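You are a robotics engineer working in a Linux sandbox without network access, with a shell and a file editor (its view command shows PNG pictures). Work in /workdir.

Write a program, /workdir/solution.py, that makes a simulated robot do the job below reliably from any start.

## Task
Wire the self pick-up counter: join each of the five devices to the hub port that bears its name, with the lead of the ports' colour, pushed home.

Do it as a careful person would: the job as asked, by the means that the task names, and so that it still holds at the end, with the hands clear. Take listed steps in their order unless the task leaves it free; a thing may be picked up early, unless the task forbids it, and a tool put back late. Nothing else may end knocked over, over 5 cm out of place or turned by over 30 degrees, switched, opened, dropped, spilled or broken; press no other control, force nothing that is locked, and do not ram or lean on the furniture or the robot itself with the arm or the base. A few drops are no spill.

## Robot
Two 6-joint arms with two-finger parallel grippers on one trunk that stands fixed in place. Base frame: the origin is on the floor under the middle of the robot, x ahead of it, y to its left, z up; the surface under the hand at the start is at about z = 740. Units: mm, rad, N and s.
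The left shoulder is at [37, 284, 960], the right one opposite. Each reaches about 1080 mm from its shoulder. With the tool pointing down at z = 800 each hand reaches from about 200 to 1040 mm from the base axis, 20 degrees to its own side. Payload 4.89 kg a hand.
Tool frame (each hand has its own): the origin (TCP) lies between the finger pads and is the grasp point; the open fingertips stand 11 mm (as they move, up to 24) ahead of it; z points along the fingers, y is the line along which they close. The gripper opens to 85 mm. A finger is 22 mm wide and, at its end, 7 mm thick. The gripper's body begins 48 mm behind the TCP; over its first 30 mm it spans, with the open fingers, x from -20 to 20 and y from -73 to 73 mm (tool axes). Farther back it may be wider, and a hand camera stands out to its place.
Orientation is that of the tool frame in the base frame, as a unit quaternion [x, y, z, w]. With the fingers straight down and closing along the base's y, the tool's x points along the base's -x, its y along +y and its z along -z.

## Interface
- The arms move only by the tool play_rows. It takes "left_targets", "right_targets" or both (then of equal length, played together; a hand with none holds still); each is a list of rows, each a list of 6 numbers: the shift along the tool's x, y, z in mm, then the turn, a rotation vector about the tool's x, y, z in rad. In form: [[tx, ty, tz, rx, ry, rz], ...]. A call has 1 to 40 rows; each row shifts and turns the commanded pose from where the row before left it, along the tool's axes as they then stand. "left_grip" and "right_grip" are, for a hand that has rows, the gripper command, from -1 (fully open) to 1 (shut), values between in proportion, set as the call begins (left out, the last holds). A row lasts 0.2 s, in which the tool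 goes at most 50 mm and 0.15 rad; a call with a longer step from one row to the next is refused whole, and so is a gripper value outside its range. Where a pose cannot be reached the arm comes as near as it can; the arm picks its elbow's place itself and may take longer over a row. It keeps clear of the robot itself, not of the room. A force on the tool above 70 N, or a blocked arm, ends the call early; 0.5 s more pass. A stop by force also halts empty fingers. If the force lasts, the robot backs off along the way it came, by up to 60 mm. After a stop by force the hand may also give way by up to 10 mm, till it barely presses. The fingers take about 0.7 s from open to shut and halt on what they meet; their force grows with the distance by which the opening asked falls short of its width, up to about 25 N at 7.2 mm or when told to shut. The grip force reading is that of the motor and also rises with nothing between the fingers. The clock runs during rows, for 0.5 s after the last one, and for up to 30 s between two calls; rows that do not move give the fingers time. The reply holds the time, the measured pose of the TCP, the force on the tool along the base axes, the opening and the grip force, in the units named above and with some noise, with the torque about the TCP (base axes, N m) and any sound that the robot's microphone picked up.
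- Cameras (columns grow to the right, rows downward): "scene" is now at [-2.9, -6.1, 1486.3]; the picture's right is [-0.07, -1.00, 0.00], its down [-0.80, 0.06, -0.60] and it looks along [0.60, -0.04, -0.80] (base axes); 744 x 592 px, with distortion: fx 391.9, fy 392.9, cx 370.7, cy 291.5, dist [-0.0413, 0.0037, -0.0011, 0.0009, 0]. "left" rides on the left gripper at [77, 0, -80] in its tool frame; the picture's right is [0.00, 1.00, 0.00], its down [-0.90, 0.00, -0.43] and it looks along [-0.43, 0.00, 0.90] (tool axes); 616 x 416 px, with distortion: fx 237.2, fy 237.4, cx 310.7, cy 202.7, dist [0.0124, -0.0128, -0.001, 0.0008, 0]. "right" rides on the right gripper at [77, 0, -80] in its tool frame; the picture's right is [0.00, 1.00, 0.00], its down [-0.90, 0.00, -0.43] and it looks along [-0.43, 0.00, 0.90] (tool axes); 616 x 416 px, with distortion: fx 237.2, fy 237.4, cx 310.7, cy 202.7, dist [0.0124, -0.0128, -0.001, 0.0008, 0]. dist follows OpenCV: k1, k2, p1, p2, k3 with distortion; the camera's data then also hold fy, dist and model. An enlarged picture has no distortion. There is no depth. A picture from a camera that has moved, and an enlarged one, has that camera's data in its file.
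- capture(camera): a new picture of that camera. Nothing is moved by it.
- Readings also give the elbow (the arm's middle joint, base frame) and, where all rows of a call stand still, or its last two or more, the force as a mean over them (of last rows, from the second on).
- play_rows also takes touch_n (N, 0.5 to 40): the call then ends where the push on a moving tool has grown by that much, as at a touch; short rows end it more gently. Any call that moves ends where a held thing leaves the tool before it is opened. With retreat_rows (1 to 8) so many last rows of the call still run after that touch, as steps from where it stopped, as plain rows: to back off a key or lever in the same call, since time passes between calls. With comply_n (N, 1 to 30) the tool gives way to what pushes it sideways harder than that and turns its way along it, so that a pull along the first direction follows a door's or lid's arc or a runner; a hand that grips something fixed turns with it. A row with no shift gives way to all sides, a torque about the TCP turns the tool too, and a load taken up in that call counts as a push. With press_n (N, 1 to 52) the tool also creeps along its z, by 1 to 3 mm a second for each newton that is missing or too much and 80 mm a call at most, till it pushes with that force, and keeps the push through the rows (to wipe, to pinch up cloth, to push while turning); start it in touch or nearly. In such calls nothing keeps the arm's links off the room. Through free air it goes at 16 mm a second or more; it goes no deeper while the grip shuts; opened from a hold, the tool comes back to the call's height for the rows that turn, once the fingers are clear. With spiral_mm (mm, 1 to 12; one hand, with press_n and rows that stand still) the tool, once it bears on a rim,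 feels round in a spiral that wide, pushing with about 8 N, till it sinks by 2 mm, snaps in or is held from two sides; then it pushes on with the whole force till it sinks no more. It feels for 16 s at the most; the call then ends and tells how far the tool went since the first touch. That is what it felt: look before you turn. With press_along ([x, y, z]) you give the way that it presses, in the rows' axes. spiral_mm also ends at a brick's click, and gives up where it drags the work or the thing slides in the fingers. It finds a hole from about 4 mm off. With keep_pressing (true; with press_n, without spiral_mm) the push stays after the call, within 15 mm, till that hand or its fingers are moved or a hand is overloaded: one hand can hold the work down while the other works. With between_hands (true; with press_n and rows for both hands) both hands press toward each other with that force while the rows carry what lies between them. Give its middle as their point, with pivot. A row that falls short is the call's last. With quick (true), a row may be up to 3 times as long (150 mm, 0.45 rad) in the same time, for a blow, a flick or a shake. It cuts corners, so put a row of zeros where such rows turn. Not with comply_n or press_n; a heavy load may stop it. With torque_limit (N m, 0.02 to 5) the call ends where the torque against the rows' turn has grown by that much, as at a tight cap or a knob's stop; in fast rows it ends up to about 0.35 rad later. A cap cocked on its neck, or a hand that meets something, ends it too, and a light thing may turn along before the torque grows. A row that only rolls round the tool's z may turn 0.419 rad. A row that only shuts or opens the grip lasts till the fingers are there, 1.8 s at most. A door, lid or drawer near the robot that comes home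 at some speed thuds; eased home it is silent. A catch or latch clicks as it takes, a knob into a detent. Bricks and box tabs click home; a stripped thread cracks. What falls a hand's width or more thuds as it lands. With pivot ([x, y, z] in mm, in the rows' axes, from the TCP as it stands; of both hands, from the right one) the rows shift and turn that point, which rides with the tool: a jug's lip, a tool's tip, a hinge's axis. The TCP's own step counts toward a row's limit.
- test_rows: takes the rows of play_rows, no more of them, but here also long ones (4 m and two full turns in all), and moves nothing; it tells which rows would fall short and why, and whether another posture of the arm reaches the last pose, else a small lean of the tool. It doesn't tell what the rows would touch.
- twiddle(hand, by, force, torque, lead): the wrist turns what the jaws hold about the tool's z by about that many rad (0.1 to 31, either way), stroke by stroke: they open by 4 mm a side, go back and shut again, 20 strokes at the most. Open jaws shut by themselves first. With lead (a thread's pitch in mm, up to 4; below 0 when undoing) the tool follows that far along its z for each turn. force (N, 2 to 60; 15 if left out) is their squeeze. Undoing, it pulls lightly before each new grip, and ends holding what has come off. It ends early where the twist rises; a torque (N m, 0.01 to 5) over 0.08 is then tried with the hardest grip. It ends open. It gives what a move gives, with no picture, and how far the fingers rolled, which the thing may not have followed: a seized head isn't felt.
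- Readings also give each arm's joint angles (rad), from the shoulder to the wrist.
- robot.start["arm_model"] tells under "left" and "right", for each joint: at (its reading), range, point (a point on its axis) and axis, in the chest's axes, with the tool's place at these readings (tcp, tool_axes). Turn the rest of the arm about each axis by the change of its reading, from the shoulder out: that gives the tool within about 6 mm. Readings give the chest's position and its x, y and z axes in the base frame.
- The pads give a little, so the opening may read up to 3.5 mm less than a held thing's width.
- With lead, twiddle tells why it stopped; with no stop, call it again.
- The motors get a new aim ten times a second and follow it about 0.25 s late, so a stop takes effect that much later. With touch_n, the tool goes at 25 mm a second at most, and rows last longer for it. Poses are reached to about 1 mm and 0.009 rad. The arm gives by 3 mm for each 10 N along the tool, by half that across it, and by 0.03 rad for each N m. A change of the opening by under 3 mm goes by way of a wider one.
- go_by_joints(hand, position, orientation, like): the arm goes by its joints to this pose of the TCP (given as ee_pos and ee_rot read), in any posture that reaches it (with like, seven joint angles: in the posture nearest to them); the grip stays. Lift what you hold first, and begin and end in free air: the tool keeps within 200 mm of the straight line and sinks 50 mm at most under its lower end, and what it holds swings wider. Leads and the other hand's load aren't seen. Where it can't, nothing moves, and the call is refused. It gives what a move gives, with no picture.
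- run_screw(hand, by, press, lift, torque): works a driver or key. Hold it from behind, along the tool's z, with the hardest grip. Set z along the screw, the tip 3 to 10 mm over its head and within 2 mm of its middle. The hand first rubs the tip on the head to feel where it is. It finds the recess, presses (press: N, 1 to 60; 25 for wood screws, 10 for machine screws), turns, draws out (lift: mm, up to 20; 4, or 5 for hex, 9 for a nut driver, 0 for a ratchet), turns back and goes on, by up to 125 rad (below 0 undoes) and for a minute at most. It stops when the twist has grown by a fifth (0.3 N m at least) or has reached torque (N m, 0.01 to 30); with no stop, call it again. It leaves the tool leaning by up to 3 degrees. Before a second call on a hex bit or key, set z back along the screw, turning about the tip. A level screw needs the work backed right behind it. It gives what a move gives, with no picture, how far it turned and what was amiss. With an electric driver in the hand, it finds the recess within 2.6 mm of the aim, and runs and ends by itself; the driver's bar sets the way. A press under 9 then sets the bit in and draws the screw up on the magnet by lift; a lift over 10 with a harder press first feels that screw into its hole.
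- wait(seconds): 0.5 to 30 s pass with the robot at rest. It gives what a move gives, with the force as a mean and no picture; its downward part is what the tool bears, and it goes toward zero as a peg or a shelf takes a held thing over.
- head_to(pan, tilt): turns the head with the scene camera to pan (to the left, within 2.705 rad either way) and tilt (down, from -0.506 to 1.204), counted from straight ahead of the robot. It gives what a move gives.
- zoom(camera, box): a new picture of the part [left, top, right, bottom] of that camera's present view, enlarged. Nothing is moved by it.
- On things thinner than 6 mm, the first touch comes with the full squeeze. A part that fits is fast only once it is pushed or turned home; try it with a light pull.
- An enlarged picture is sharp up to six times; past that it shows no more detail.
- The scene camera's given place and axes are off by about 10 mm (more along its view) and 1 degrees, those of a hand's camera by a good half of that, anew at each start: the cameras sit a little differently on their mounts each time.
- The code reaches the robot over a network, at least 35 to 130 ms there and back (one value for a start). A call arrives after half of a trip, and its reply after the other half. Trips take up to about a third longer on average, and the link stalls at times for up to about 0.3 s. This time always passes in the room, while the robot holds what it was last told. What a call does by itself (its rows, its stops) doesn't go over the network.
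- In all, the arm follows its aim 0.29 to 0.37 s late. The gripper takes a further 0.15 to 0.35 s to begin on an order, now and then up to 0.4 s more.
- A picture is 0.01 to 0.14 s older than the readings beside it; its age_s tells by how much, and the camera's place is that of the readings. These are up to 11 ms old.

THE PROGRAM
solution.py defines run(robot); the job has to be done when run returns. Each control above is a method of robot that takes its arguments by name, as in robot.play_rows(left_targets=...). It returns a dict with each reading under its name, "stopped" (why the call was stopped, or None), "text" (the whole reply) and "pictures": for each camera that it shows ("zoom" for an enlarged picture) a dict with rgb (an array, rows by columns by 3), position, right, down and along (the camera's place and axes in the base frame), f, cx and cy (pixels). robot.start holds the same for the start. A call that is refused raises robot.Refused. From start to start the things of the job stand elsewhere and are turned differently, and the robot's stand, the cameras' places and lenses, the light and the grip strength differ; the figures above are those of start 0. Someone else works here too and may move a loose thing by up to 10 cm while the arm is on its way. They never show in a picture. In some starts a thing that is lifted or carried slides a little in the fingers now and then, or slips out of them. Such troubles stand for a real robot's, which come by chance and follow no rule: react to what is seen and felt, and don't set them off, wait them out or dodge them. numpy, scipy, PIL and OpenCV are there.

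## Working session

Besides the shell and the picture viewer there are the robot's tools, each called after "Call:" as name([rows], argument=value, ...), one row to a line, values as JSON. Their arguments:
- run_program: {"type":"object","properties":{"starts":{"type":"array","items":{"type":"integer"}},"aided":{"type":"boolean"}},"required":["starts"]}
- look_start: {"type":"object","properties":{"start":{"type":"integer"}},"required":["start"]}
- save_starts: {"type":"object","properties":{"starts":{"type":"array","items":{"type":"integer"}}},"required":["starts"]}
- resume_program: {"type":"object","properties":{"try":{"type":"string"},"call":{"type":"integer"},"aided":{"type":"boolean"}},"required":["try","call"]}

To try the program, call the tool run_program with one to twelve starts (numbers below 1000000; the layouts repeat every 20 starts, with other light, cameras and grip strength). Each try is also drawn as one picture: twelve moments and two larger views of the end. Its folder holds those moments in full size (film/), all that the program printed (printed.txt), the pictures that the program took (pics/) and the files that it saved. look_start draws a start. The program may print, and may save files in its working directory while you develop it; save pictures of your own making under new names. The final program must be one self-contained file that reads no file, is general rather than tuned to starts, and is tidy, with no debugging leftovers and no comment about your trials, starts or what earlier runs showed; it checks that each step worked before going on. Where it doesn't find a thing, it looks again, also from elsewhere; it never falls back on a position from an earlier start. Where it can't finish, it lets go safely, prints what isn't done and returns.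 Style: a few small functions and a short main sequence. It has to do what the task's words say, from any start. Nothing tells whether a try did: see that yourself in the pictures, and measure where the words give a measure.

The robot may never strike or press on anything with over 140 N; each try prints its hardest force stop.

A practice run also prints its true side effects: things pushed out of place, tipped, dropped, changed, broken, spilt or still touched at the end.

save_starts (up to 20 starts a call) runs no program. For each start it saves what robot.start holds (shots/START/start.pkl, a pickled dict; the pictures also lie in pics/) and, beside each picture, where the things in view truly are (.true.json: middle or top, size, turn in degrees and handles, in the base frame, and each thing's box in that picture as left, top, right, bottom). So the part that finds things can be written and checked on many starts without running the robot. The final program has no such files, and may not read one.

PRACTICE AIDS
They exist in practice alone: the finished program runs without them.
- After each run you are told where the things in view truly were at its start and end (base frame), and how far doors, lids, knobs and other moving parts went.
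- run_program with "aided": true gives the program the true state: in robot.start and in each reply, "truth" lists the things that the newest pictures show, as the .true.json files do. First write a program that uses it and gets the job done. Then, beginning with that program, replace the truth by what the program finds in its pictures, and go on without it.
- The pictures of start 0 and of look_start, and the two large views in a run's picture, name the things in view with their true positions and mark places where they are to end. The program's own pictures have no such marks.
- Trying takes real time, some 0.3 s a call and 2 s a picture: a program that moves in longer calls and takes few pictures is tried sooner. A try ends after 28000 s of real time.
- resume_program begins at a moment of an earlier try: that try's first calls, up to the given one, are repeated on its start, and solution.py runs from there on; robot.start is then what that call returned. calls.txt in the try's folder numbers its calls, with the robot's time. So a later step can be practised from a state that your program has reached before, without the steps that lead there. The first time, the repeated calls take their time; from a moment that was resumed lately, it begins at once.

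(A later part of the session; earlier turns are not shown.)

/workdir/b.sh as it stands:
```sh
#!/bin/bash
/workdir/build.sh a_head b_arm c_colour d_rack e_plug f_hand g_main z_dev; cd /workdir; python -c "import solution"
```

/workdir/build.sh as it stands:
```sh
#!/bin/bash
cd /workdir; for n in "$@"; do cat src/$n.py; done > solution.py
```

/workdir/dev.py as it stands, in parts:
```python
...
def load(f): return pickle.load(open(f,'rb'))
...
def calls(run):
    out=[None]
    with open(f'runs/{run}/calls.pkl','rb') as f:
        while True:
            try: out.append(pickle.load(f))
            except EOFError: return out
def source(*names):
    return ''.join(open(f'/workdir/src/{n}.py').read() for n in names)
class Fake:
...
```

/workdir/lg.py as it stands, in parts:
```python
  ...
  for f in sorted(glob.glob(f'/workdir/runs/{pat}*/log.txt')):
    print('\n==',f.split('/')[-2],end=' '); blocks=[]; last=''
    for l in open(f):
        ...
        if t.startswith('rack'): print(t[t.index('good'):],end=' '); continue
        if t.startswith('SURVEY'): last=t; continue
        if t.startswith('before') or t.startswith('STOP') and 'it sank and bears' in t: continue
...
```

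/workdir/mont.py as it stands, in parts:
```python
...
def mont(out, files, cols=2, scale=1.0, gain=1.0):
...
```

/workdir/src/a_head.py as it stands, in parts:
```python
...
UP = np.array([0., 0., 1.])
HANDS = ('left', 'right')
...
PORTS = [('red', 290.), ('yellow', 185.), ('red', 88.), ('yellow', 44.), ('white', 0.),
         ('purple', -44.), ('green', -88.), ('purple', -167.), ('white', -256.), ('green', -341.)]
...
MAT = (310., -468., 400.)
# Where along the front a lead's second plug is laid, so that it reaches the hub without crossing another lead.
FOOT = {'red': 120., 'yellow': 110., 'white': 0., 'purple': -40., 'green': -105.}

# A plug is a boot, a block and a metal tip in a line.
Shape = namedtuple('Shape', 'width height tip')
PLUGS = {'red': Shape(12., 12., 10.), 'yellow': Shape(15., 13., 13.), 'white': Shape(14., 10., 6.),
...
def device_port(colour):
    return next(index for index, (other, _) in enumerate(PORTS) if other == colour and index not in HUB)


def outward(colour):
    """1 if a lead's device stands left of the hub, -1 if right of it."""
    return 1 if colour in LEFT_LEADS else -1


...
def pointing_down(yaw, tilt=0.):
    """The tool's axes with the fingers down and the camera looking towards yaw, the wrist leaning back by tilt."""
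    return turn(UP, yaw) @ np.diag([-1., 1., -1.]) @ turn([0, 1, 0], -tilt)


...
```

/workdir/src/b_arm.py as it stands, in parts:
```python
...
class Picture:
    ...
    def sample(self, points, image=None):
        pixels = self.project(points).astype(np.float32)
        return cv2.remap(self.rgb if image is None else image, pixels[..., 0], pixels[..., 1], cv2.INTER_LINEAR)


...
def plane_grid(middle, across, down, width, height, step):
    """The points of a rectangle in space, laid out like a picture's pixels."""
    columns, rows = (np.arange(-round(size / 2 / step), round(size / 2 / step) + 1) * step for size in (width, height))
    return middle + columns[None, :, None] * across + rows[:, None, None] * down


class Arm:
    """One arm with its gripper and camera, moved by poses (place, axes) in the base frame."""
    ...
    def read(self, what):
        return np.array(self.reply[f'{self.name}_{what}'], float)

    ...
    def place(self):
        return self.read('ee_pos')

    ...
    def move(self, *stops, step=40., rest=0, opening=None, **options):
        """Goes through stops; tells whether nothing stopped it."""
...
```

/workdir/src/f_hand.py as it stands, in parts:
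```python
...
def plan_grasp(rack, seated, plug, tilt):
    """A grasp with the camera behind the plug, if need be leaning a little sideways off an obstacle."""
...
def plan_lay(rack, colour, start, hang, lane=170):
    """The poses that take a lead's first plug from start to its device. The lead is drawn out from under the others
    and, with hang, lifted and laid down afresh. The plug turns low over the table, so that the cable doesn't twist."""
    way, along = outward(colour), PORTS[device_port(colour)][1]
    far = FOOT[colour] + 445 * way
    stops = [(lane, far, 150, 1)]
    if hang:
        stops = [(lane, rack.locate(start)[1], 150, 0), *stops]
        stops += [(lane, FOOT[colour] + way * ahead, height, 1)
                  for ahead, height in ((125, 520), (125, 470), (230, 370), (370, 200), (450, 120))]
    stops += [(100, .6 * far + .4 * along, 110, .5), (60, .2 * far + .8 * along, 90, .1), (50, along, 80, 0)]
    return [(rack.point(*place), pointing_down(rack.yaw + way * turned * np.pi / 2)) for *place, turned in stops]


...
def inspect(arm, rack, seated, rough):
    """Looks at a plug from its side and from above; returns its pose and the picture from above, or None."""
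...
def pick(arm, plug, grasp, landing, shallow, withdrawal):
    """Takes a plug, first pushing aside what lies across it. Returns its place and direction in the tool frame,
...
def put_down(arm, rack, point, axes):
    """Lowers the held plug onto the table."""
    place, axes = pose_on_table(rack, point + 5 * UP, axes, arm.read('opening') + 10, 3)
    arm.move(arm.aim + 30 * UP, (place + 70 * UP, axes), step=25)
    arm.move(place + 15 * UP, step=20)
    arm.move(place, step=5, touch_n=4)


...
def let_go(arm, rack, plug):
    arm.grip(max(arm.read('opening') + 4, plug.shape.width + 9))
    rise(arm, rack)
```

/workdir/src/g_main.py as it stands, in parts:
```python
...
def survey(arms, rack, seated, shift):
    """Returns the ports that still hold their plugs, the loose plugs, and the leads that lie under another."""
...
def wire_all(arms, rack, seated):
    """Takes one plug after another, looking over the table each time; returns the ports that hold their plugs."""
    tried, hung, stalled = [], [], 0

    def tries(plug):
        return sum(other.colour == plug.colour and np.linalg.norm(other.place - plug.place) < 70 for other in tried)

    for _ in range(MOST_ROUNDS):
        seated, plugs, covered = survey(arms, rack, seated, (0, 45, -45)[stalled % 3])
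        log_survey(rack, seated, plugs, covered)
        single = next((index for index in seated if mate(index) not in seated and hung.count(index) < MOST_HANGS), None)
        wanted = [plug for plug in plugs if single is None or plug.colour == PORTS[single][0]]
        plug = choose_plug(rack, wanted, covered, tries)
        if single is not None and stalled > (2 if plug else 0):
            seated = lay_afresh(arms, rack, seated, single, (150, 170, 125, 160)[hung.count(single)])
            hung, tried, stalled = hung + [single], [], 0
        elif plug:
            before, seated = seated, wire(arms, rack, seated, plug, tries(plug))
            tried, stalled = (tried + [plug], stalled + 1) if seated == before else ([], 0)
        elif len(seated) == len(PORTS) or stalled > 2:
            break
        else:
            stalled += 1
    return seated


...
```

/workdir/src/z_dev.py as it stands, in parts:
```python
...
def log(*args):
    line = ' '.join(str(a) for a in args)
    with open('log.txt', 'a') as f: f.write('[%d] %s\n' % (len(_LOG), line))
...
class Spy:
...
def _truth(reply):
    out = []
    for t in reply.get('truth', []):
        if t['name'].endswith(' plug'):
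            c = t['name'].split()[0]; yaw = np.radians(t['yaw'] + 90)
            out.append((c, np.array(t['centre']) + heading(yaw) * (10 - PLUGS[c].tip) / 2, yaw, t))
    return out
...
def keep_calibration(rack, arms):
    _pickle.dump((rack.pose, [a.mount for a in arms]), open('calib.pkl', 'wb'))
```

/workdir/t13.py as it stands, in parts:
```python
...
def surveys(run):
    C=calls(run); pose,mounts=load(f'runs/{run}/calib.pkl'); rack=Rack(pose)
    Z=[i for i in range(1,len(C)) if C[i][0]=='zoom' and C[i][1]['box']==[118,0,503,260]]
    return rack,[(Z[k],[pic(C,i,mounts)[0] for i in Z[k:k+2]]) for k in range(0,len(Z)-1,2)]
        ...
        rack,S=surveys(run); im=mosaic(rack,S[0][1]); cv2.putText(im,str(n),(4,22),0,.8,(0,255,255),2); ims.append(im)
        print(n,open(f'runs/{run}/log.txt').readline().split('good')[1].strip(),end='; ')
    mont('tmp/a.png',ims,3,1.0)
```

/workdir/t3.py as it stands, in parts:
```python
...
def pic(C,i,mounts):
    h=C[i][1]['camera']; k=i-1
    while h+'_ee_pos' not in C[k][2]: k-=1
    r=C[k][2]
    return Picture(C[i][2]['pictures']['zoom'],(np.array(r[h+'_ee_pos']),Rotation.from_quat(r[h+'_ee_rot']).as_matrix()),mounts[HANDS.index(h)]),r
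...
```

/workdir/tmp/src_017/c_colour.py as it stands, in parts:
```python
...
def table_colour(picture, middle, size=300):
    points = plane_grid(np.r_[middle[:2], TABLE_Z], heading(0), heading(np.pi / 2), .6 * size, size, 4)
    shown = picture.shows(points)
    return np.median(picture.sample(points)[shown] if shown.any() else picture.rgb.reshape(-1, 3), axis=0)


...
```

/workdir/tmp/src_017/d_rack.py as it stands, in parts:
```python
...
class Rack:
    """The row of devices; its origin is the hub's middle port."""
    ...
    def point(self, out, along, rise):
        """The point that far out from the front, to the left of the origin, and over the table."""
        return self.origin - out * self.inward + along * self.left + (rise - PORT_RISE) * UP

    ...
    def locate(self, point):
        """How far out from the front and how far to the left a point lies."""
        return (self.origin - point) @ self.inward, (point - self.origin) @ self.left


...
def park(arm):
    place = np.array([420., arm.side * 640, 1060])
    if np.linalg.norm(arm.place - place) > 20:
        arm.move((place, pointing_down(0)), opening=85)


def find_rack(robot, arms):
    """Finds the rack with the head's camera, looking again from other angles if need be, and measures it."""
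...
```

View /workdir/tmp/a.png

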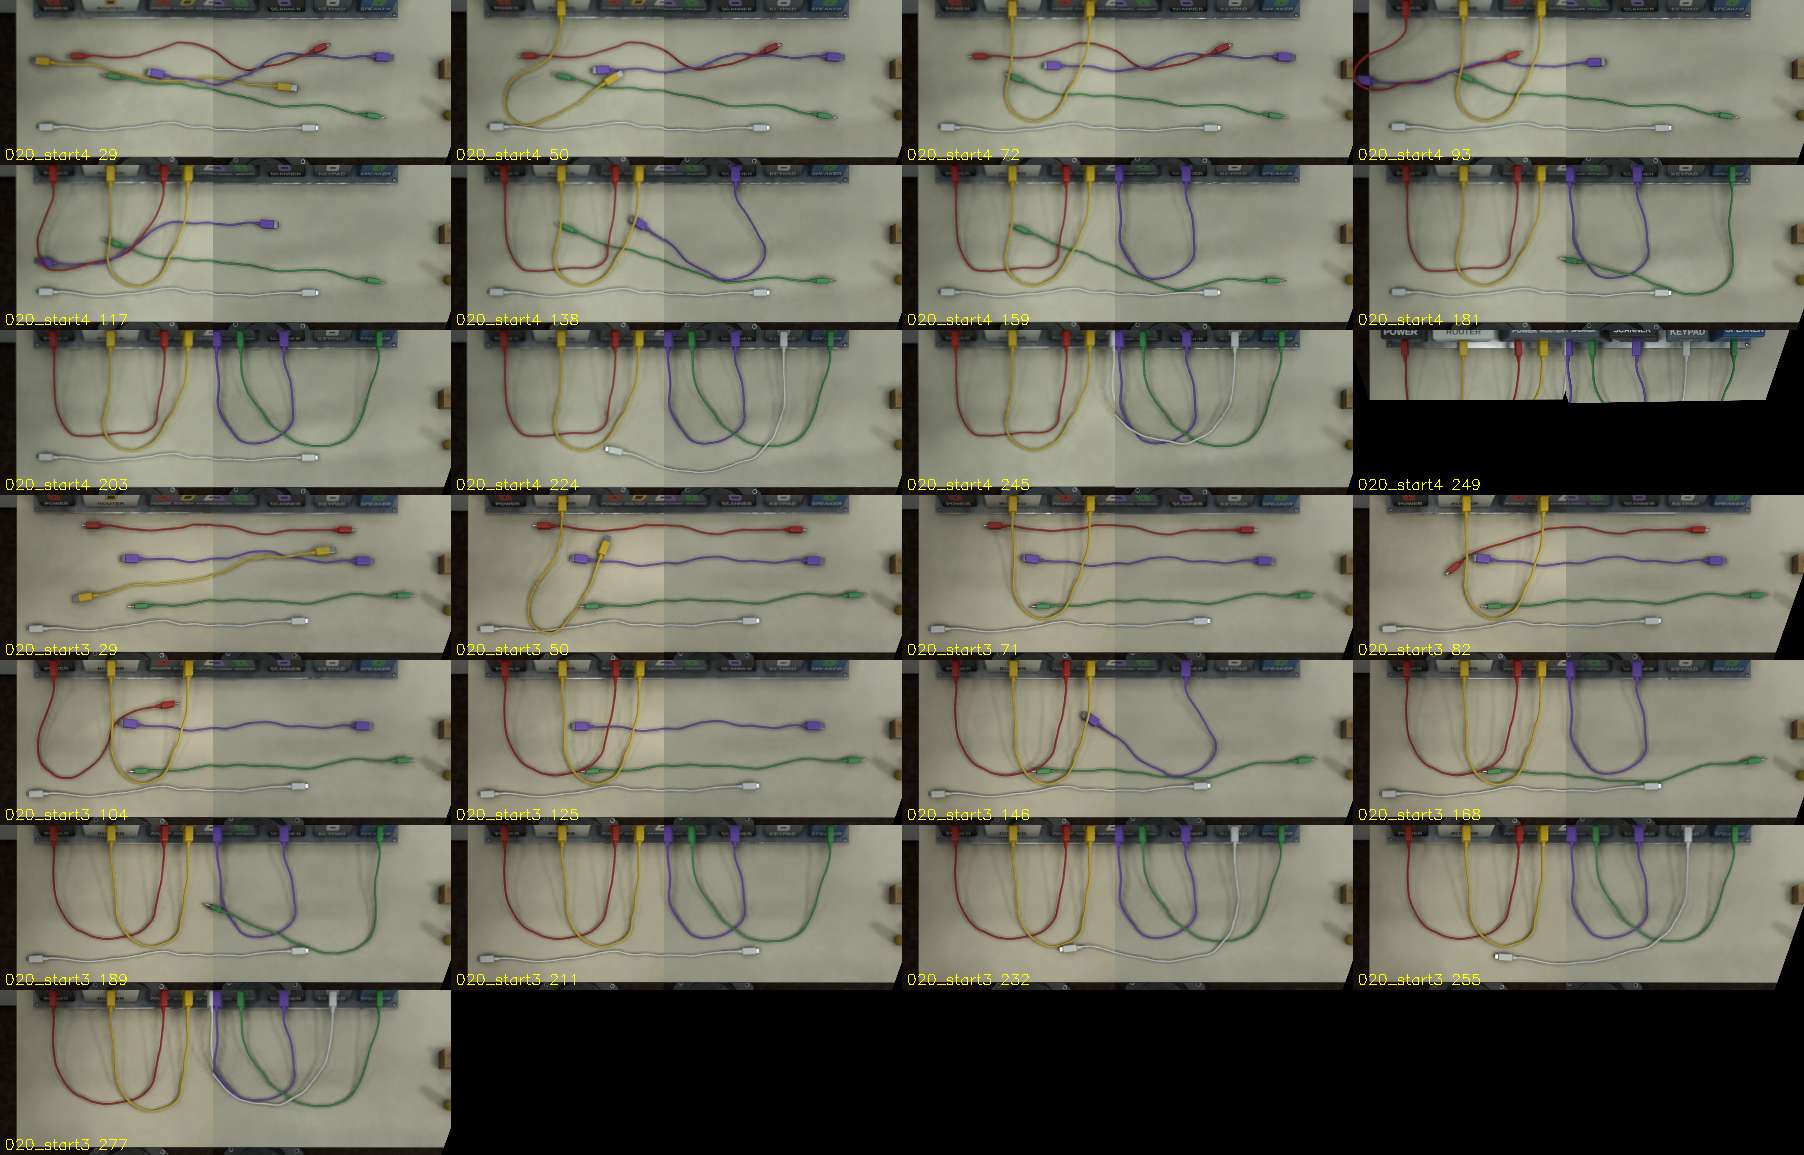

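```bash
cd /workdir && cat > src/x_ret.py <<'E'


def peek(robot, rack, colour):
    r = robot.capture(camera='scene')
    T = [t for t in _truth(r) if t[0] == colour and t[3]['foot_top_z'][0] < 748]
    return ' '.join('(%d,%d y%d h%d)' % (*rack.locate(t[1]), t[3]['yaw'] + 90, t[3]['foot_top_z'][1] - 740) for t in T)


def run(robot):
    robot = Spy(robot)
    arms = [Arm(robot, name) for name in HANDS]
    rack = find_rack(robot, arms)
    keep_calibration(rack, arms)
    seated, plugs, _ = survey(arms, rack, set(), 0)
    for colour, far, high in (('purple', 450, 210), ('yellow', 555, 150)):
        way = outward(colour)
        arm = arms[way < 0]; park(arms[way > 0])
        rough = max((p for p in plugs if p.colour == colour and p.doubt < .3), key=lambda p: way * p.place[1])
        plug, picture = inspect(arm, rack, set(), rough)
        hold = pick(arm, plug, plan_grasp(rack, set(), plug, 0), 0, 0, 0)
        arm.move(arm.aim + 40 * UP)
        port = abs(PORTS[device_port(colour)][1])
        P = lambda o, f, h, t: (rack.point(o, way * (far + f * (port - far)), h), pointing_down(rack.yaw + way * t * np.pi / 2))
        for name, stops in (('A', [(100, .1, 130, .3), (60, .45, 100, 0)]),
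                            ('B', [(170, .5, 230, 1), (100, .8, 170, .6)]),
                            ('C', [(90, .07, 130, 0), (70, .5, 110, -.35)]),
                            ('D', [(120, .4, 200, .5), (50, 1, 160, 0)]),
                            ('E', [(90, .2, 180, .2), (60, .7, 150, -.2)])):
            arm.move(P(120, .5, 120, .8), P(170, 0, high, 1), step=20)
            text = [peek(robot, rack, colour)]
            for stop in stops + [(50, 1, 60, 0)]:
                arm.move(P(*stop), step=20)
                text.append(peek(robot, rack, colour))
            log('peek', colour, name, ' > '.join(text))
        put_down(arm, rack, rack.point(100, way * port, 0), pointing_down(rack.yaw))
        let_go(arm, rack, plug)
E
./build.sh a_head b_arm c_colour d_rack e_plug f_hand g_main z_dev x_ret
```

```text
(no output)
```

Call:
run_program(starts=[2], aided=true)

```text
start 2: the program ran to its end; ended at 241 s after 141 calls; force stops 0; side effects: none; picture: runs/021_start2/film.png
truly, at the start (base frame, mm): red lead middle [420.0, 9.0, 743.0]; red plug middle [412.0, 261.0, 746.0], turned 2.0 degrees; red plug middle [430.0, -242.0, 746.0], turned -178.0 degrees; purple lead middle [470.0, -229.0, 742.0]; purple plug middle [483.0, 2.0, 745.0], turned -3.0 degrees; purple plug middle [459.0, -460.0, 745.0], turned 177.0 degrees; yellow lead middle [358.0, -32.0, 743.0]; yellow plug middle [351.0, 211.0, 746.0], turned 1.0 degrees; yellow plug middle [363.0, -275.0, 746.0], turned -179.0 degrees; green lead middle [338.0, -199.0, 742.0]; green plug middle [325.0, 65.0, 745.0], turned 3.0 degrees; green plug middle [350.0, -462.0, 745.0], turned -177.0 degrees; white lead middle [272.0, 33.0, 742.0]; white plug middle [282.0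, 293.0, 745.0], turned -2.0 degrees; white plug middle [264.0, -227.0, 745.0], turned 178.0 degrees; battery middle [411.0, -517.0, 767.0], turned -90.0 degrees
truly, at the end (base frame, mm): red lead middle [420.0, 4.0, 743.0]; red plug middle [412.0, 256.0, 746.0], turned 3.0 degrees; red plug middle [430.0, -248.0, 746.0], turned -177.0 degrees; purple lead middle [323.0, -67.0, 748.0]; purple plug middle [423.0, -26.0, 749.0], turned 145.0 degrees; purple plug middle [404.0, -81.0, 750.0], turned 39.0 degrees; yellow lead middle [338.0, 246.0, 743.0]; yellow plug middle [437.0, 154.0, 747.0], turned -145.0 degrees; yellow plug middle [331.0, 102.0, 746.0], turned -146.0 degrees; green lead middle [338.0, -199.0, 742.0]; green plug middle [325.0, 65.0, 745.0], turned 3.0 degrees; green plug middle [350.0, -462.0, 745.0], turned -177.0 degrees; white lead middle [261.0, 34.0, 742.0]; white plug middle [282.0, 293.0, 745.0], turned -3.0 degrees; white plug middle [251.0, -225.0, 745.0], turned 179.0 degrees; battery middle [411.0, -621.0, 767.0], turned -90.0 degrees
```

```bash
cd /workdir && grep "peek\|STOP\|SHORT" runs/021*/log.txt | cut -c1-200
```

```text
[48] peek purple A (86,-51 y77 h10) > (86,-50 y77 h10) > (82,-47 y69 h10) > (82,-39 y20 h11)
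[56] peek purple B (97,-51 y77 h11) > (97,-51 y77 h11) > (97,-51 y77 h11) > (86,-64 y16 h11)
[64] peek purple C (98,-52 y73 h11) > (98,-52 y73 h11) > (98,-52 y73 h11) > (89,-52 y28 h11)
[72] peek purple D (99,-51 y76 h11) > (99,-51 y76 h11) > (100,-45 y250 h17) > (100,-45 y230 h17)
[80] peek purple E (109,-42 y250 h17) > (109,-42 y250 h17) > (109,-42 y250 h17) > (109,-42 y250 h17)
[104] peek yellow A (173,100 y270 h13) > (173,100 y270 h13) > (173,98 y-86 h13) > (175,96 y-61 h13)
[112] peek yellow B (175,112 y-87 h13) > (175,112 y-88 h13) > (184,107 y-44 h15) > (184,104 y-51 h13)
[120] peek yellow C (183,114 y-88 h13) > (185,150 y-84 h13) > (185,150 y-84 h13) > (189,146 y-52 h13)
[128] peek yellow D (189,137 y-74 h13) > (189,137 y-74 h13) > (190,136 y-68 h13) > (190,136 y-68 h13)
[136] peek yellow E (191,131 y-74 h13) > (191,131 y-74 h13) > (191,131 y-75 h13) > (194,129 y-59 h13)
```

```bash
cd /workdir && cat > ed.py <<'E'
def sub(f,a,b):
    f='/workdir/src/'+f+'.py'; s=open(f).read(); assert s.count(a)==1,(f,a,s.count(a)); open(f,'w').write(s.replace(a,b))
def between(f,a,b,new):
    f='/workdir/src/'+f+'.py'; s=open(f).read(); i=s.index(a); j=s.index(b,i) if b else len(s); open(f,'w').write(s[:i]+new+s[j:])
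E
python - <<'E'
from ed import *
between('a_head','# Where along the front a lead','\n# A plug is','''# How far to the left or right a lead is drawn by one plug to bring its other plug in front of the hub.
DRAW_LEFT, DRAW_RIGHT = 580., -497.
''')
between('f_hand',"    far = FOOT","    return [(rack.point(*place)",'''    far = DRAW_LEFT if way > 0 else DRAW_RIGHT
    stops = [(lane, far, 150, 1)]
    if hang:
        stops = [(lane, rack.locate(start)[1], 150, 0), *stops]
        stops += [(lane, far - way * back, height, 1)
                  for back, height in ((340, 535), (340, 480), (225, 375), (85, 205), (0, 140))]
    stops += [(100, .9 * far + .1 * along, 130, .3), (60, .55 * far + .45 * along, 100, 0), (50, along, 80, 0)]
''')
sub('g_main','(150, 170, 125, 160)','(170, 150, 185, 160)')
E
./b.sh
```

```text
(no output)
```

Call:
run_program(starts=[0,7,8,10,12,13], aided=true)

```text
start 0: the program ran to its end; ended at 547 s after 270 calls; force stops 0; side effects: none; picture: runs/022_start0/film.png
truly, at the start (base frame, mm): red lead middle [512.0, 51.0, 747.0]; red plug middle [557.0, 289.0, 746.0], turned -16.0 degrees; red plug middle [586.0, -165.0, 748.0], turned -138.0 degrees; purple lead middle [542.0, -67.0, 742.0]; purple plug middle [568.0, 161.0, 745.0], turned -9.0 degrees; purple plug middle [510.0, -294.0, 745.0], turned 173.0 degrees; yellow lead middle [513.0, -46.0, 744.0]; yellow plug middle [454.0, 187.0, 746.0], turned 11.0 degrees; yellow plug middle [597.0, -273.0, 746.0], turned -160.0 degrees; green lead middle [535.0, -157.0, 744.0]; green plug middle [489.0, 102.0, 745.0], turned 12.0 degrees; green plug middle [569.0, -418.0, 745.0], turned -171.0 degrees; white lead middle [397.0, 12.0, 742.0]; white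 plug middle [409.0, 272.0, 745.0], turned -2.0 degrees; white plug middle [387.0, -248.0, 745.0], turned 178.0 degrees; battery middle [511.0, -517.0, 767.0], turned -90.0 degrees
truly, at the end (base frame, mm): red lead middle [488.0, 169.0, 755.0]; red plug middle [612.0, 265.0, 775.0], turned -90.0 degrees; red plug middle [612.0, 63.0, 775.0], turned -90.0 degrees; purple lead middle [493.0, -145.0, 758.0]; purple plug middle [612.0, -69.0, 775.0], turned -90.0 degrees; purple plug middle [612.0, -192.0, 775.0], turned -90.0 degrees; yellow lead middle [486.0, 87.0, 755.0]; yellow plug middle [614.0, 160.0, 775.0], turned -90.0 degrees; yellow plug middle [613.0, 19.0, 775.0], turned -90.0 degrees; green lead middle [505.0, -207.0, 758.0]; green plug middle [614.0, -113.0, 775.0], turned 90.0 degrees; green plug middle [614.0, -366.0, 775.0], turned 90.0 degrees; white lead middle [488.0, -155.0, 757.0]; white plug middle [610.0, -25.0, 774.0], turned -90.0 degrees; white plug middle [610.0, -281.0, 775.0], turned -90.0 degrees; tag barrel middle [421.0, -621.0, 772.0], turned -90.0 degrees
All five leads are plugged in.

start 7: the program ran to its end; ended at 508 s after 248 calls; force stops 0; side effects: none; picture: runs/022_start7/film.png
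truly, at the start (base frame, mm): red lead middle [406.0, 174.0, 743.0]; red plug middle [398.0, 425.0, 746.0], turned 1.0 degrees; red plug middle [410.0, -78.0, 746.0], turned -179.0 degrees; purple lead middle [384.0, -8.0, 742.0]; purple plug middle [375.0, 223.0, 745.0], turned 2.0 degrees; purple plug middle [394.0, -239.0, 745.0], turned -178.0 degrees; yellow lead middle [324.0, 163.0, 743.0]; yellow plug middle [341.0, 405.0, 746.0], turned -4.0 degrees; yellow plug middle [306.0, -80.0, 746.0], turned 176.0 degrees; green lead middle [342.0, -37.0, 743.0]; green plug middle [404.0, 217.0, 746.0], turned -23.0 degrees; green plug middle [331.0, -298.0, 745.0], turned -180.0 degrees; white lead middle [234.0, 161.0, 742.0]; white plug middle [245.0, -99.0, 745.0], turned -178.0 degrees; battery middle [361.0, -367.0, 767.0], turned -90.0 degrees; battery middle [361.0, -419.0, 767.0], turned -90.0 degrees
truly, at the end (base frame, mm): red lead middle [338.0, 317.0, 754.0]; red plug middle [462.0, 415.0, 775.0], turned -90.0 degrees; red plug middle [462.0, 213.0, 775.0], turned -90.0 degrees; purple lead middle [343.0, 4.0, 758.0]; purple plug middle [461.0, 81.0, 775.0], turned -90.0 degrees; purple plug middle [462.0, -42.0, 775.0], turned -90.0 degrees; yellow lead middle [336.0, 241.0, 756.0]; yellow plug middle [463.0, 310.0, 775.0], turned -90.0 degrees; yellow plug middle [463.0, 169.0, 775.0], turned -90.0 degrees; green lead middle [337.0, -87.0, 755.0]; green plug middle [464.0, 37.0, 775.0], turned -90.0 degrees; green plug middle [464.0, -216.0, 775.0], turned -90.0 degrees; white lead middle [339.0, 1.0, 757.0]; white plug middle [460.0, 125.0, 775.0], turned -90.0 degrees; white plug middle [460.0, -131.0, 775.0], turned -90.0 degrees; battery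 middle [361.0, -523.0, 767.0], turned -90.0 degrees
All five leads are plugged in.

start 8: the program ran to its end; ended at 683 s after 333 calls; force stops 0; side effects: none; picture: runs/022_start8/film.png
truly, at the start (base frame, mm): red lead middle [500.0, -11.0, 743.0]; red plug middle [531.0, 237.0, 746.0], turned -7.0 degrees; red plug middle [472.0, -258.0, 746.0], turned 178.0 degrees; purple lead middle [504.0, -44.0, 742.0]; purple plug middle [469.0, 182.0, 745.0], turned 5.0 degrees; purple plug middle [530.0, -272.0, 745.0], turned -179.0 degrees; yellow lead middle [406.0, -57.0, 744.0]; yellow plug middle [403.0, 187.0, 746.0], turned -1.0 degrees; yellow plug middle [386.0, -298.0, 747.0], turned 168.0 degrees; green lead middle [406.0, -190.0, 742.0]; green plug middle [368.0, 72.0, 745.0], turned 8.0 degrees; green plug middle [443.0, -451.0, 745.0], turned -172.0 degrees; white lead middle [322.0, -33.0, 742.0]; white plug middle [326.0, 227.0, 745.0], turned -1.0 degrees; white plug middle [320.0, -294.0, 745.0], turned 179.0 degrees; battery middle [461.0, -517.0, 767.0], turned -90.0 degrees
truly, at the end (base frame, mm): red lead middle [439.0, 168.0, 755.0]; red plug middle [562.0, 265.0, 775.0], turned -90.0 degrees; red plug middle [562.0, 63.0, 775.0], turned -90.0 degrees; purple lead middle [444.0, -131.0, 755.0]; purple plug middle [562.0, -69.0, 775.0], turned -90.0 degrees; purple plug middle [562.0, -192.0, 775.0], turned -90.0 degrees; yellow lead middle [436.0, 90.0, 755.0]; yellow plug middle [563.0, 160.0, 775.0], turned -90.0 degrees; yellow plug middle [563.0, 19.0, 774.0], turned -90.0 degrees; green lead middle [437.0, -241.0, 755.0]; green plug middle [564.0, -113.0, 775.0], turned -90.0 degrees; green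 plug middle [564.0, -366.0, 775.0], turned -90.0 degrees; white lead middle [438.0, -157.0, 757.0]; white plug middle [560.0, -25.0, 775.0], turned -90.0 degrees; white plug middle [560.0, -281.0, 775.0], turned -90.0 degrees; battery middle [461.0, -621.0, 767.0], turned -90.0 degrees
All five leads are plugged in.

start 10: the program ran to its end; ended at 680 s after 363 calls; force stops 0; side effects: none; picture: runs/022_start10/film.png
truly, at the start (base frame, mm): red lead middle [400.0, 19.0, 743.0]; red plug middle [396.0, 271.0, 746.0], turned 1.0 degrees; red plug middle [405.0, -233.0, 746.0], turned -179.0 degrees; purple lead middle [348.0, -133.0, 742.0]; purple plug middle [370.0, 98.0, 745.0], turned -5.0 degrees; purple plug middle [327.0, -363.0, 745.0], turned 175.0 degrees; yellow lead middle [419.0, -96.0, 743.0]; yellow plug middle [429.0, 147.0, 746.0], turned -3.0 degrees; yellow plug middle [408.0, -339.0, 746.0], turned 178.0 degrees; green lead middle [263.0, -38.0, 742.0]; green plug middle [267.0, 227.0, 745.0], turned -1.0 degrees; green plug middle [259.0, -301.0, 745.0], turned 179.0 degrees; white lead middle [251.0, 42.0, 742.0]; white plug middle [258.0, 302.0, 745.0], turned -1.0 degrees; white plug middle [246.0, -218.0, 745.0], turned 179.0 degrees
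truly, at the end (base frame, mm): red lead middle [339.0, 170.0, 754.0]; red plug middle [462.0, 265.0, 775.0], turned -90.0 degrees; red plug middle [462.0, 63.0, 775.0], turned -90.0 degrees; purple lead middle [343.0, -134.0, 756.0]; purple plug middle [462.0, -69.0, 775.0], turned -90.0 degrees; purple plug middle [461.0, -192.0, 775.0], turned -90.0 degrees; yellow lead middle [336.0, 95.0, 756.0]; yellow plug middle [463.0, 160.0, 775.0], turned -90.0 degrees; yellow plug middle [463.0, 19.0, 775.0], turned -90.0 degrees; green lead middle [393.0, -197.0, 761.0]; green plug middle [464.0, -366.0, 775.0], turned -90.0 degrees; green plug middle [464.0, -113.0, 775.0], turned -90.0 degrees; white lead middle [339.0, -150.0, 756.0]; white plug middle [460.0, -25.0, 775.0], turned -90.0 degrees; white plug middle [460.0, -281.0, 775.0], turned -90.0 degrees; battery middle [361.0, -621.0, 767.0], turned -90.0 degrees
All five leads are plugged in.

start 12: the program ran to its end; ended at 607 s after 291 calls; force stops 0; side effects: none; picture: runs/022_start12/film.png
truly, at the start (base frame, mm): red lead middle [482.0, 113.0, 743.0]; red plug middle [473.0, 365.0, 746.0], turned 2.0 degrees; red plug middle [491.0, -138.0, 746.0], turned -178.0 degrees; purple lead middle [460.0, 43.0, 742.0]; purple plug middle [461.0, 274.0, 745.0], turned 0.0 degrees; purple plug middle [460.0, -189.0, 745.0], turned 180.0 degrees; yellow lead middle [414.0, 138.0, 743.0]; yellow plug middle [428.0, 381.0, 746.0], turned -3.0 degrees; yellow plug middle [399.0, -106.0, 746.0], turned 177.0 degrees; green lead middle [350.0, -3.0, 744.0]; green plug middle [368.0, 257.0, 746.0], turned -18.0 degrees; green plug middle [365.0, -262.0, 745.0], turned 179.0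 degrees; white lead middle [343.0, 107.0, 744.0]; white plug middle [370.0, 365.0, 745.0], turned -2.0 degrees; white plug middle [357.0, -147.0, 747.0], turned -168.0 degrees; battery middle [461.0, -417.0, 767.0], turned -90.0 degrees
truly, at the end (base frame, mm): red lead middle [439.0, 266.0, 754.0]; red plug middle [562.0, 365.0, 775.0], turned -90.0 degrees; red plug middle [562.0, 163.0, 775.0], turned -90.0 degrees; purple lead middle [446.0, -44.0, 755.0]; purple plug middle [561.0, 31.0, 775.0], turned -90.0 degrees; purple plug middle [561.0, -92.0, 775.0], turned -90.0 degrees; yellow lead middle [437.0, 189.0, 756.0]; yellow plug middle [564.0, 260.0, 775.0], turned -90.0 degrees; yellow plug middle [563.0, 119.0, 775.0], turned -90.0 degrees; green lead middle [439.0, -123.0, 757.0]; green plug middle [564.0, -13.0, 775.0], turned -90.0 degrees; green plug middle [564.0, -266.0, 775.0], turned -90.0 degrees; white lead middle [441.0, -73.0, 756.0]; white plug middle [560.0, 75.0, 775.0], turned -90.0 degrees; white plug middle [560.0, -181.0, 774.0], turned -90.0 degrees; battery middle [461.0, -573.0, 767.0], turned -90.0 degrees
All five leads are plugged in.

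start 13: the program ran to its end; ended at 603 s after 308 calls; force stops 0; side effects: none; picture: runs/022_start13/film.png
truly, at the start (base frame, mm): red lead middle [554.0, 46.0, 743.0]; red plug middle [541.0, 298.0, 746.0], turned 3.0 degrees; red plug middle [561.0, -206.0, 746.0], turned 179.0 degrees; purple lead middle [557.0, -129.0, 742.0]; purple plug middle [527.0, 100.0, 745.0], turned 8.0 degrees; purple plug middle [589.0, -358.0, 745.0], turned -172.0 degrees; yellow lead middle [479.0, -25.0, 743.0]; yellow plug middle [495.0, 217.0, 746.0], turned 1.0 degrees; yellow plug middle [460.0, -267.0, 746.0], turned 176.0 degrees; green lead middle [513.0, -137.0, 743.0]; green plug middle [484.0, 126.0, 746.0], turned 10.0 degrees; green plug middle [538.0, -400.0, 745.0], turned -174.0 degrees; white lead middle [411.0, 50.0, 742.0]; white plug middle [415.0, 310.0, 745.0], turned -1.0 degrees; white plug middle [409.0, -210.0, 745.0], turned 179.0 degrees; battery middle [511.0, -467.0, 767.0], turned -90.0 degrees
truly, at the end (base frame, mm): red lead middle [488.0, 214.0, 754.0]; red plug middle [612.0, 315.0, 775.0], turned -90.0 degrees; red plug middle [612.0, 113.0, 775.0], turned -90.0 degrees; purple lead middle [495.0, -95.0, 757.0]; purple plug middle [611.0, -19.0, 775.0], turned -90.0 degrees; purple plug middle [612.0, -142.0, 775.0], turned -90.0 degrees; yellow lead middle [486.0, 138.0, 756.0]; yellow plug middle [614.0, 210.0, 775.0], turned -90.0 degrees; yellow plug middle [613.0, 69.0, 775.0], turned -91.0 degrees; green lead middle [487.0, -188.0, 756.0]; green plug middle [614.0, -63.0, 775.0], turned -90.0 degrees; green plug middle [614.0, -316.0, 775.0], turned -90.0 degrees; white lead middle [487.0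, -107.0, 756.0]; white plug middle [610.0, 25.0, 775.0], turned -90.0 degrees; white plug middle [610.0, -231.0, 775.0], turned -90.0 degrees; tag barrel middle [421.0, -623.0, 772.0], turned -90.0 degrees
All five leads are plugged in.
```

```bash
cd /workdir && sed -i "s/if t.startswith('SURVEY'): last=t; continue/if t.startswith('SURVEY'): last=t; continue\n        if t.startswith('GAPS'): last+=' '+t; gaps.append(t); continue/; s/blocks=\[\]; last=''/blocks=[]; last=''; gaps=[]/" lg.py && echo "    print('\n',*gaps)" >> lg.py && python lg.py 022 | cut -c1-300
```

```text
== 022_start0 good 16 33 [0.24 0.36 0.56] [31]y 
[53] yellow [109. 117.] t0 ('left', 0.0, 3, '') | fit [110.7 118.7] z6.4 ypr [-70. -2. 70.] d0.00/0.005 | err [-0.3 -0.3 0.3] yaw 0 tilt 90 [740.0, 753.0] | down -44 3.1 W20 [-0.7 -1.7 -0.3] [0. 1. 4.] | ploughed [-0.1 -1.9 -0.] | grip 5.6 4.8
[72]yP [95]r [117]r [138]g [159]gP [181]p [203]p [224]w [245]w 
 GAPS [-0.4 -0.4 -0.8 -0.8 -0.8 0.4 0.4 0.4 0.4 0.]

== 022_start10 good 15 32 [0.15 0.32 0.43] [31]yP [54]yP [77]r [99]rP [122]wP [145]w 
[167] purple [148. -339.] t0 ('right', 0.3, 7, '') | SHORT n: row 11 (row 11: the arm would meet the robot's body; short by 5.0 mm and 0.035 rad) | fit [148.9 -339.] z5.7 ypr [-96. -1. 7.] d0.08/0.004 | err [0.5 0.5 0.5] yaw 0 tilt 90 [740.0, 750.0] | down 0 0 [0.2 0.4 -0.1] [0. 0. 1.] | grip 17.0 1
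[188]p [215]gR [233]gR 
[251] green [178. -310.] t2 None

[257] green [212. 185.] t0 ('right', 0.0, 9, 'D') | SHORT n: row 1 (row 1: the arm would meet the other arm; short by 11.0 mm and 0.0 rad) | fit [214.9 184.6] z8.2 ypr [116. 3. -7.] d0.04/0.006 | err [-0.3 1. 3.1] yaw 0 tilt 90 [740.0, 751.0] | SHORT n: row 1 (row 1: the arm would meet the other arm

[277] green [178. -310.] t3 None

[283] green [214. 185.] t1 ('right', 0.0, 9, 'D') | SHORT n: row 1 (row 1: the arm would meet the other arm; short by 14.0 mm and 0.0 rad) | fit [213.9 185.6] z4.2 ypr [116. 4. 2.] d0.03/0.004 | err [0.2 -0.4 -0.9] yaw 0 tilt 90 [740.0, 751.0] | SHORT n: row 1 (row 1: the arm would meet the other ar

[303] green [178. -312.] t4 None

[309] green [213. 185.] t2 ('right', 0.0, 9, 'D') | SHORT n: row 1 (row 1: the arm would meet the other arm; short by 14.0 mm and 0.0 rad) | fit [213.5 185.6] z4.0 ypr [117. 1. 2.] d0.05/0.003 | err [0. -0.8 -1.1] yaw 0 tilt 90 [740.0, 751.0] | down 14 3.2 [0.6 0.4 0.1] [1. 0. -0.] | ploughed [-0.1 
[338]g 
 GAPS [-0.4 -0.4 -1.2 -1.2 -4. 0. -0.4 -0.4 0. -0.4]

== 022_start12 good 15 35 [0.18 0.31 0.8] [31]y [53]y [74]r [96]rP [118]p [140]p [161]g 
[182] green [174. 4.] t0 ('left', 0.0, 6, '') | fit [173.3 3.3] z7.1 ypr [84. 4. -3.] d0.16/0.005 | err [0. 0.2 1.1] yaw 0 tilt 86 [739.0, 754.0] | down -30 1.5 W48 [0.6 -0. -0.8] [0. 0. -0.] | ploughed [0.7 -0.6 -0.7] | grip 5.5 5.5
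[201]gP [223]w 
[244] white [165. 11.] t0 ('left', 0.0, 4, '') | fit [163.1 9.1] z7.3 ypr [102. 2. 59.] d0.23/0.047 | err [-0.2 -0.1 1.3] yaw 0 tilt 86 [740.0, 753.0] | down -30 0.8 W44 [1.1 0.2 -0.3] [0. 0. 0.] | ploughed [0.3 0.1 -0.5] | grip 2.5 2.5

[263] white [145. 4.] t1 ('left', 0.0, 4, '') | fit [144. 2.] z4.2 ypr [85. 12. 54.] d0.23/0.065 | err [-1.3 0.2 -1.9] yaw 0 tilt 86 [740.0, 753.0] | down 16 1.1 [-0. -0.1 1.1] [-1. 0. 0.] | ploughed [0. 0.1 -0.2] | grip 14.0 14.0 | push [-6.1 -0.1 -1.2] | spiral [3.5 0.5 -1.5] SNAP

 GAPS [0. 0. -0.4 0. 0. 0.4 0.4 0.4 0.8 0.4]

== 022_start13 good 19 39 [0.23 0.81 1.03] [31]y 
[53] yellow [148. 116.] t0 ('left', 0.0, 3, '') | fit [147.7 116.9] z7.4 ypr [-81. -0. 72.] d0.04/0.004 | err [-0.3 0.5 0.3] yaw 0 tilt 90 [740.0, 753.0] | down -14 2.4 W20 [1.3 0.8 0.] [1. -1. 0.] | ploughed [-0.1 0.1 -0.4] | grip 5.5 5.5

[72] yellow [145. 97.] t1 ('left', 0.0, 3, '') | fit [145.5 98.5] z9.4 ypr [-73. -2. 20.] d0.01/0.003 | err [-1. 0.1 0.3] yaw 0 tilt 91 [740.0, 758.0] | down -30 0.4 W19 [-0.4 -0.1 -0.5] [-0. 0. -1.] | ploughed [0.6 0. 0.2] | grip 15.5 15.5 | push [-13.4 -0.4 -0.3] | spiral [-0.1 -0.1 4.] SNAP
[96]r [118]rP [140]g 
[161] green [166. 6.] t0 ('right', 0.0, 6, '') | fit [164.4 5.2] z4.6 ypr [87. -0. 86.] d0.10/0.006 | err [-0.9 0.4 -0.5] yaw 0 tilt 90 [740.0, 751.0] | down -30 3.5 W48 [0. 0.3 0.1] [-0. 0. -1.] | ploughed [-0.2 -0.2 -0.3] | grip 1.6 1.6
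[180]gP [202]pR [218]p [240]p [261]wP [283]w 
 GAPS [0.4 0. 0. 0. 0.4 -0.4 -0.4 -0.4 0. -0.4]

== 022_start7 good 17 38 [0.19 0.4 0.68] 
[31] yellow [136. 279.] t0 ('left', 0.0, 1, '') | SHORT n: row 11 (row 11: the arm would meet the robot's body; short by 4.0 mm and 0.035 rad) | fit [135.1 278.7] z7.6 ypr [86. -0. 0.] d0.04/0.008 | err [0.2 0.4 1.8] yaw 0 tilt 90 [740.0, 753.0] | down 0 0 [0. 0.2 -0.8] [-1. 0. -1.] | grip 15.2 15.2
[53]y [74]r [96]r 
[117] green [145. -421.] t0 ('right', 0.0, 9, '') | SHORT n: row 13 (row 13: the arm would meet the robot's body; short by 20.0 mm and 0.105 rad) | fit [144.9 -421.2] z5.7 ypr [-89. -0. 3.] d0.01/0.010 | err [0.3 0.6 0.9] yaw 1 tilt 90 [740.0, 751.0] | down 0 0 [-0.3 -0.4 -0.8] [0. 0. -0.] | grip 11
[138]gP [160]w [181]w [202]p [223]p 
 GAPS [-0.8 -0.8 -1.2 -1.2 -1.2 0.4 0.4 0.4 0.4 0.]

== 022_start8 good 18 38 [0.23 0.5 1.05] [31]y 
[53] yellow [196. 108.] t0 ('left', 0.0, 3, '') | fit [194.8 108.9] z8.8 ypr [-88. 3. -1.] d0.01/0.005 | err [-0.5 0.5 0.1] yaw 0 tilt 86 [739.0, 757.0] | down -16 0.9 W20 [-0.7 1.2 -0.3] [0. 1. 0.] | ploughed [-0.3 0.1 -0.5] | grip 15.3 15.3 | push [-22.6 0. -7.1] | spiral [-15.1 0.1 -11.4] []
[81]yP [103]r [125]rP 
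[147] purple [46. -247.] t0 ('right', 0.0, 7, '') | fit [45.7 -245.7] z4.9 ypr [-89. 0. 14.] d0.00/0.006 | err [0.1 -0.7 -0.7] yaw 0 tilt 90 [740.0, 750.0] | down 0 0 [0.2 0.9 -0.] [-1. 0. 0.] | grip 18.1 18.1
[165]pR [181]pP [204]p [225]g 
[246] green [172. 8.] t0 ('right', 0.0, 6, '') | fit [170.7 6.3] z5.8 ypr [89. -1. 86.] d0.11/0.007 | err [0.4 -0.5 0.2] yaw 0 tilt 90 [740.0, 751.0] | down -30 3.0 W48 [0.2 -0.9 0.4] [0. -1. 1.] | ploughed [0.3 -2.2 -1.4] | grip 3.3 3.3
[265]gP [287]w [308]w 
 GAPS [0.4 0.8 0.4 0.8 -3.6 0. 0. 0. 0. -0.4]
```

```bash
cd /workdir && cat zm.py | head -20; cat > t17.py <<'E'
from t13 import *
# t17.py run:call ... : the inspection from above after that PLUG call, rectified on the table
ims=[]
for a in sys.argv[1:]:
    run,k=a.split(':'); C=calls(run); pose,mounts=load(f'runs/{run}/calib.pkl'); rack=Rack(pose); k=int(k)
    import re
    l=next(l for l in open(f'runs/{run}/log.txt') if l.startswith(f'[{k}] PLUG')); o,s=map(float,re.findall(r'-?\d+\.',l.split('tries')[0])[:2])
    Z=[i for i in range(k,k+8) if C[i][0]=='zoom'][:2]
    p=pic(C,Z[1],mounts)[0]; pts=plane_grid(rack.point(o,s,5),-rack.left,-rack.inward,170,130,.5)
    im=np.clip(p.sample(pts)*140/table_colour(p,rack.point(o,s,0),120).mean(),0,255).astype(np.uint8)[...,::-1].copy()
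    cv2.putText(im,a,(4,14),0,.5,(0,255,255),1); ims.append(im)
mont('tmp/a.png',ims,5,1.0)
E
python t17.py 022_start0:53 022_start0:72 022_start13:53 022_start13:72 022_start8:53 022_start12:182 022_start12:201 022_start12:244 022_start12:263 022_start8:81 022_start13:161 022_start13:180 022_start8:246 022_start8:265 022_start8:165
```

```text
from dev import *
import sys
# zm.py cols scale run i j k ... [run ...]
ims=[]
for a in sys.argv[3:]:
    if 'start' in a: run=a; C=calls(run); continue
    i=int(a)
    while C[i][0]!='zoom': i+=1
    im=C[i][2]['pictures']['zoom']['rgb'][...,::-1]
    if C[i][1]['camera']!='scene': im=im[::-1,::-1]
    im=np.ascontiguousarray(np.clip(im*min(1.6,130/np.percentile(im,70)),0,255).astype(np.uint8)); cv2.putText(im,f'{run} {i}',(4,22),0,.8,(0,255,255),2); ims.append(im)
mont('tmp/a.png',ims,int(sys.argv[1]),float(sys.argv[2]))
```

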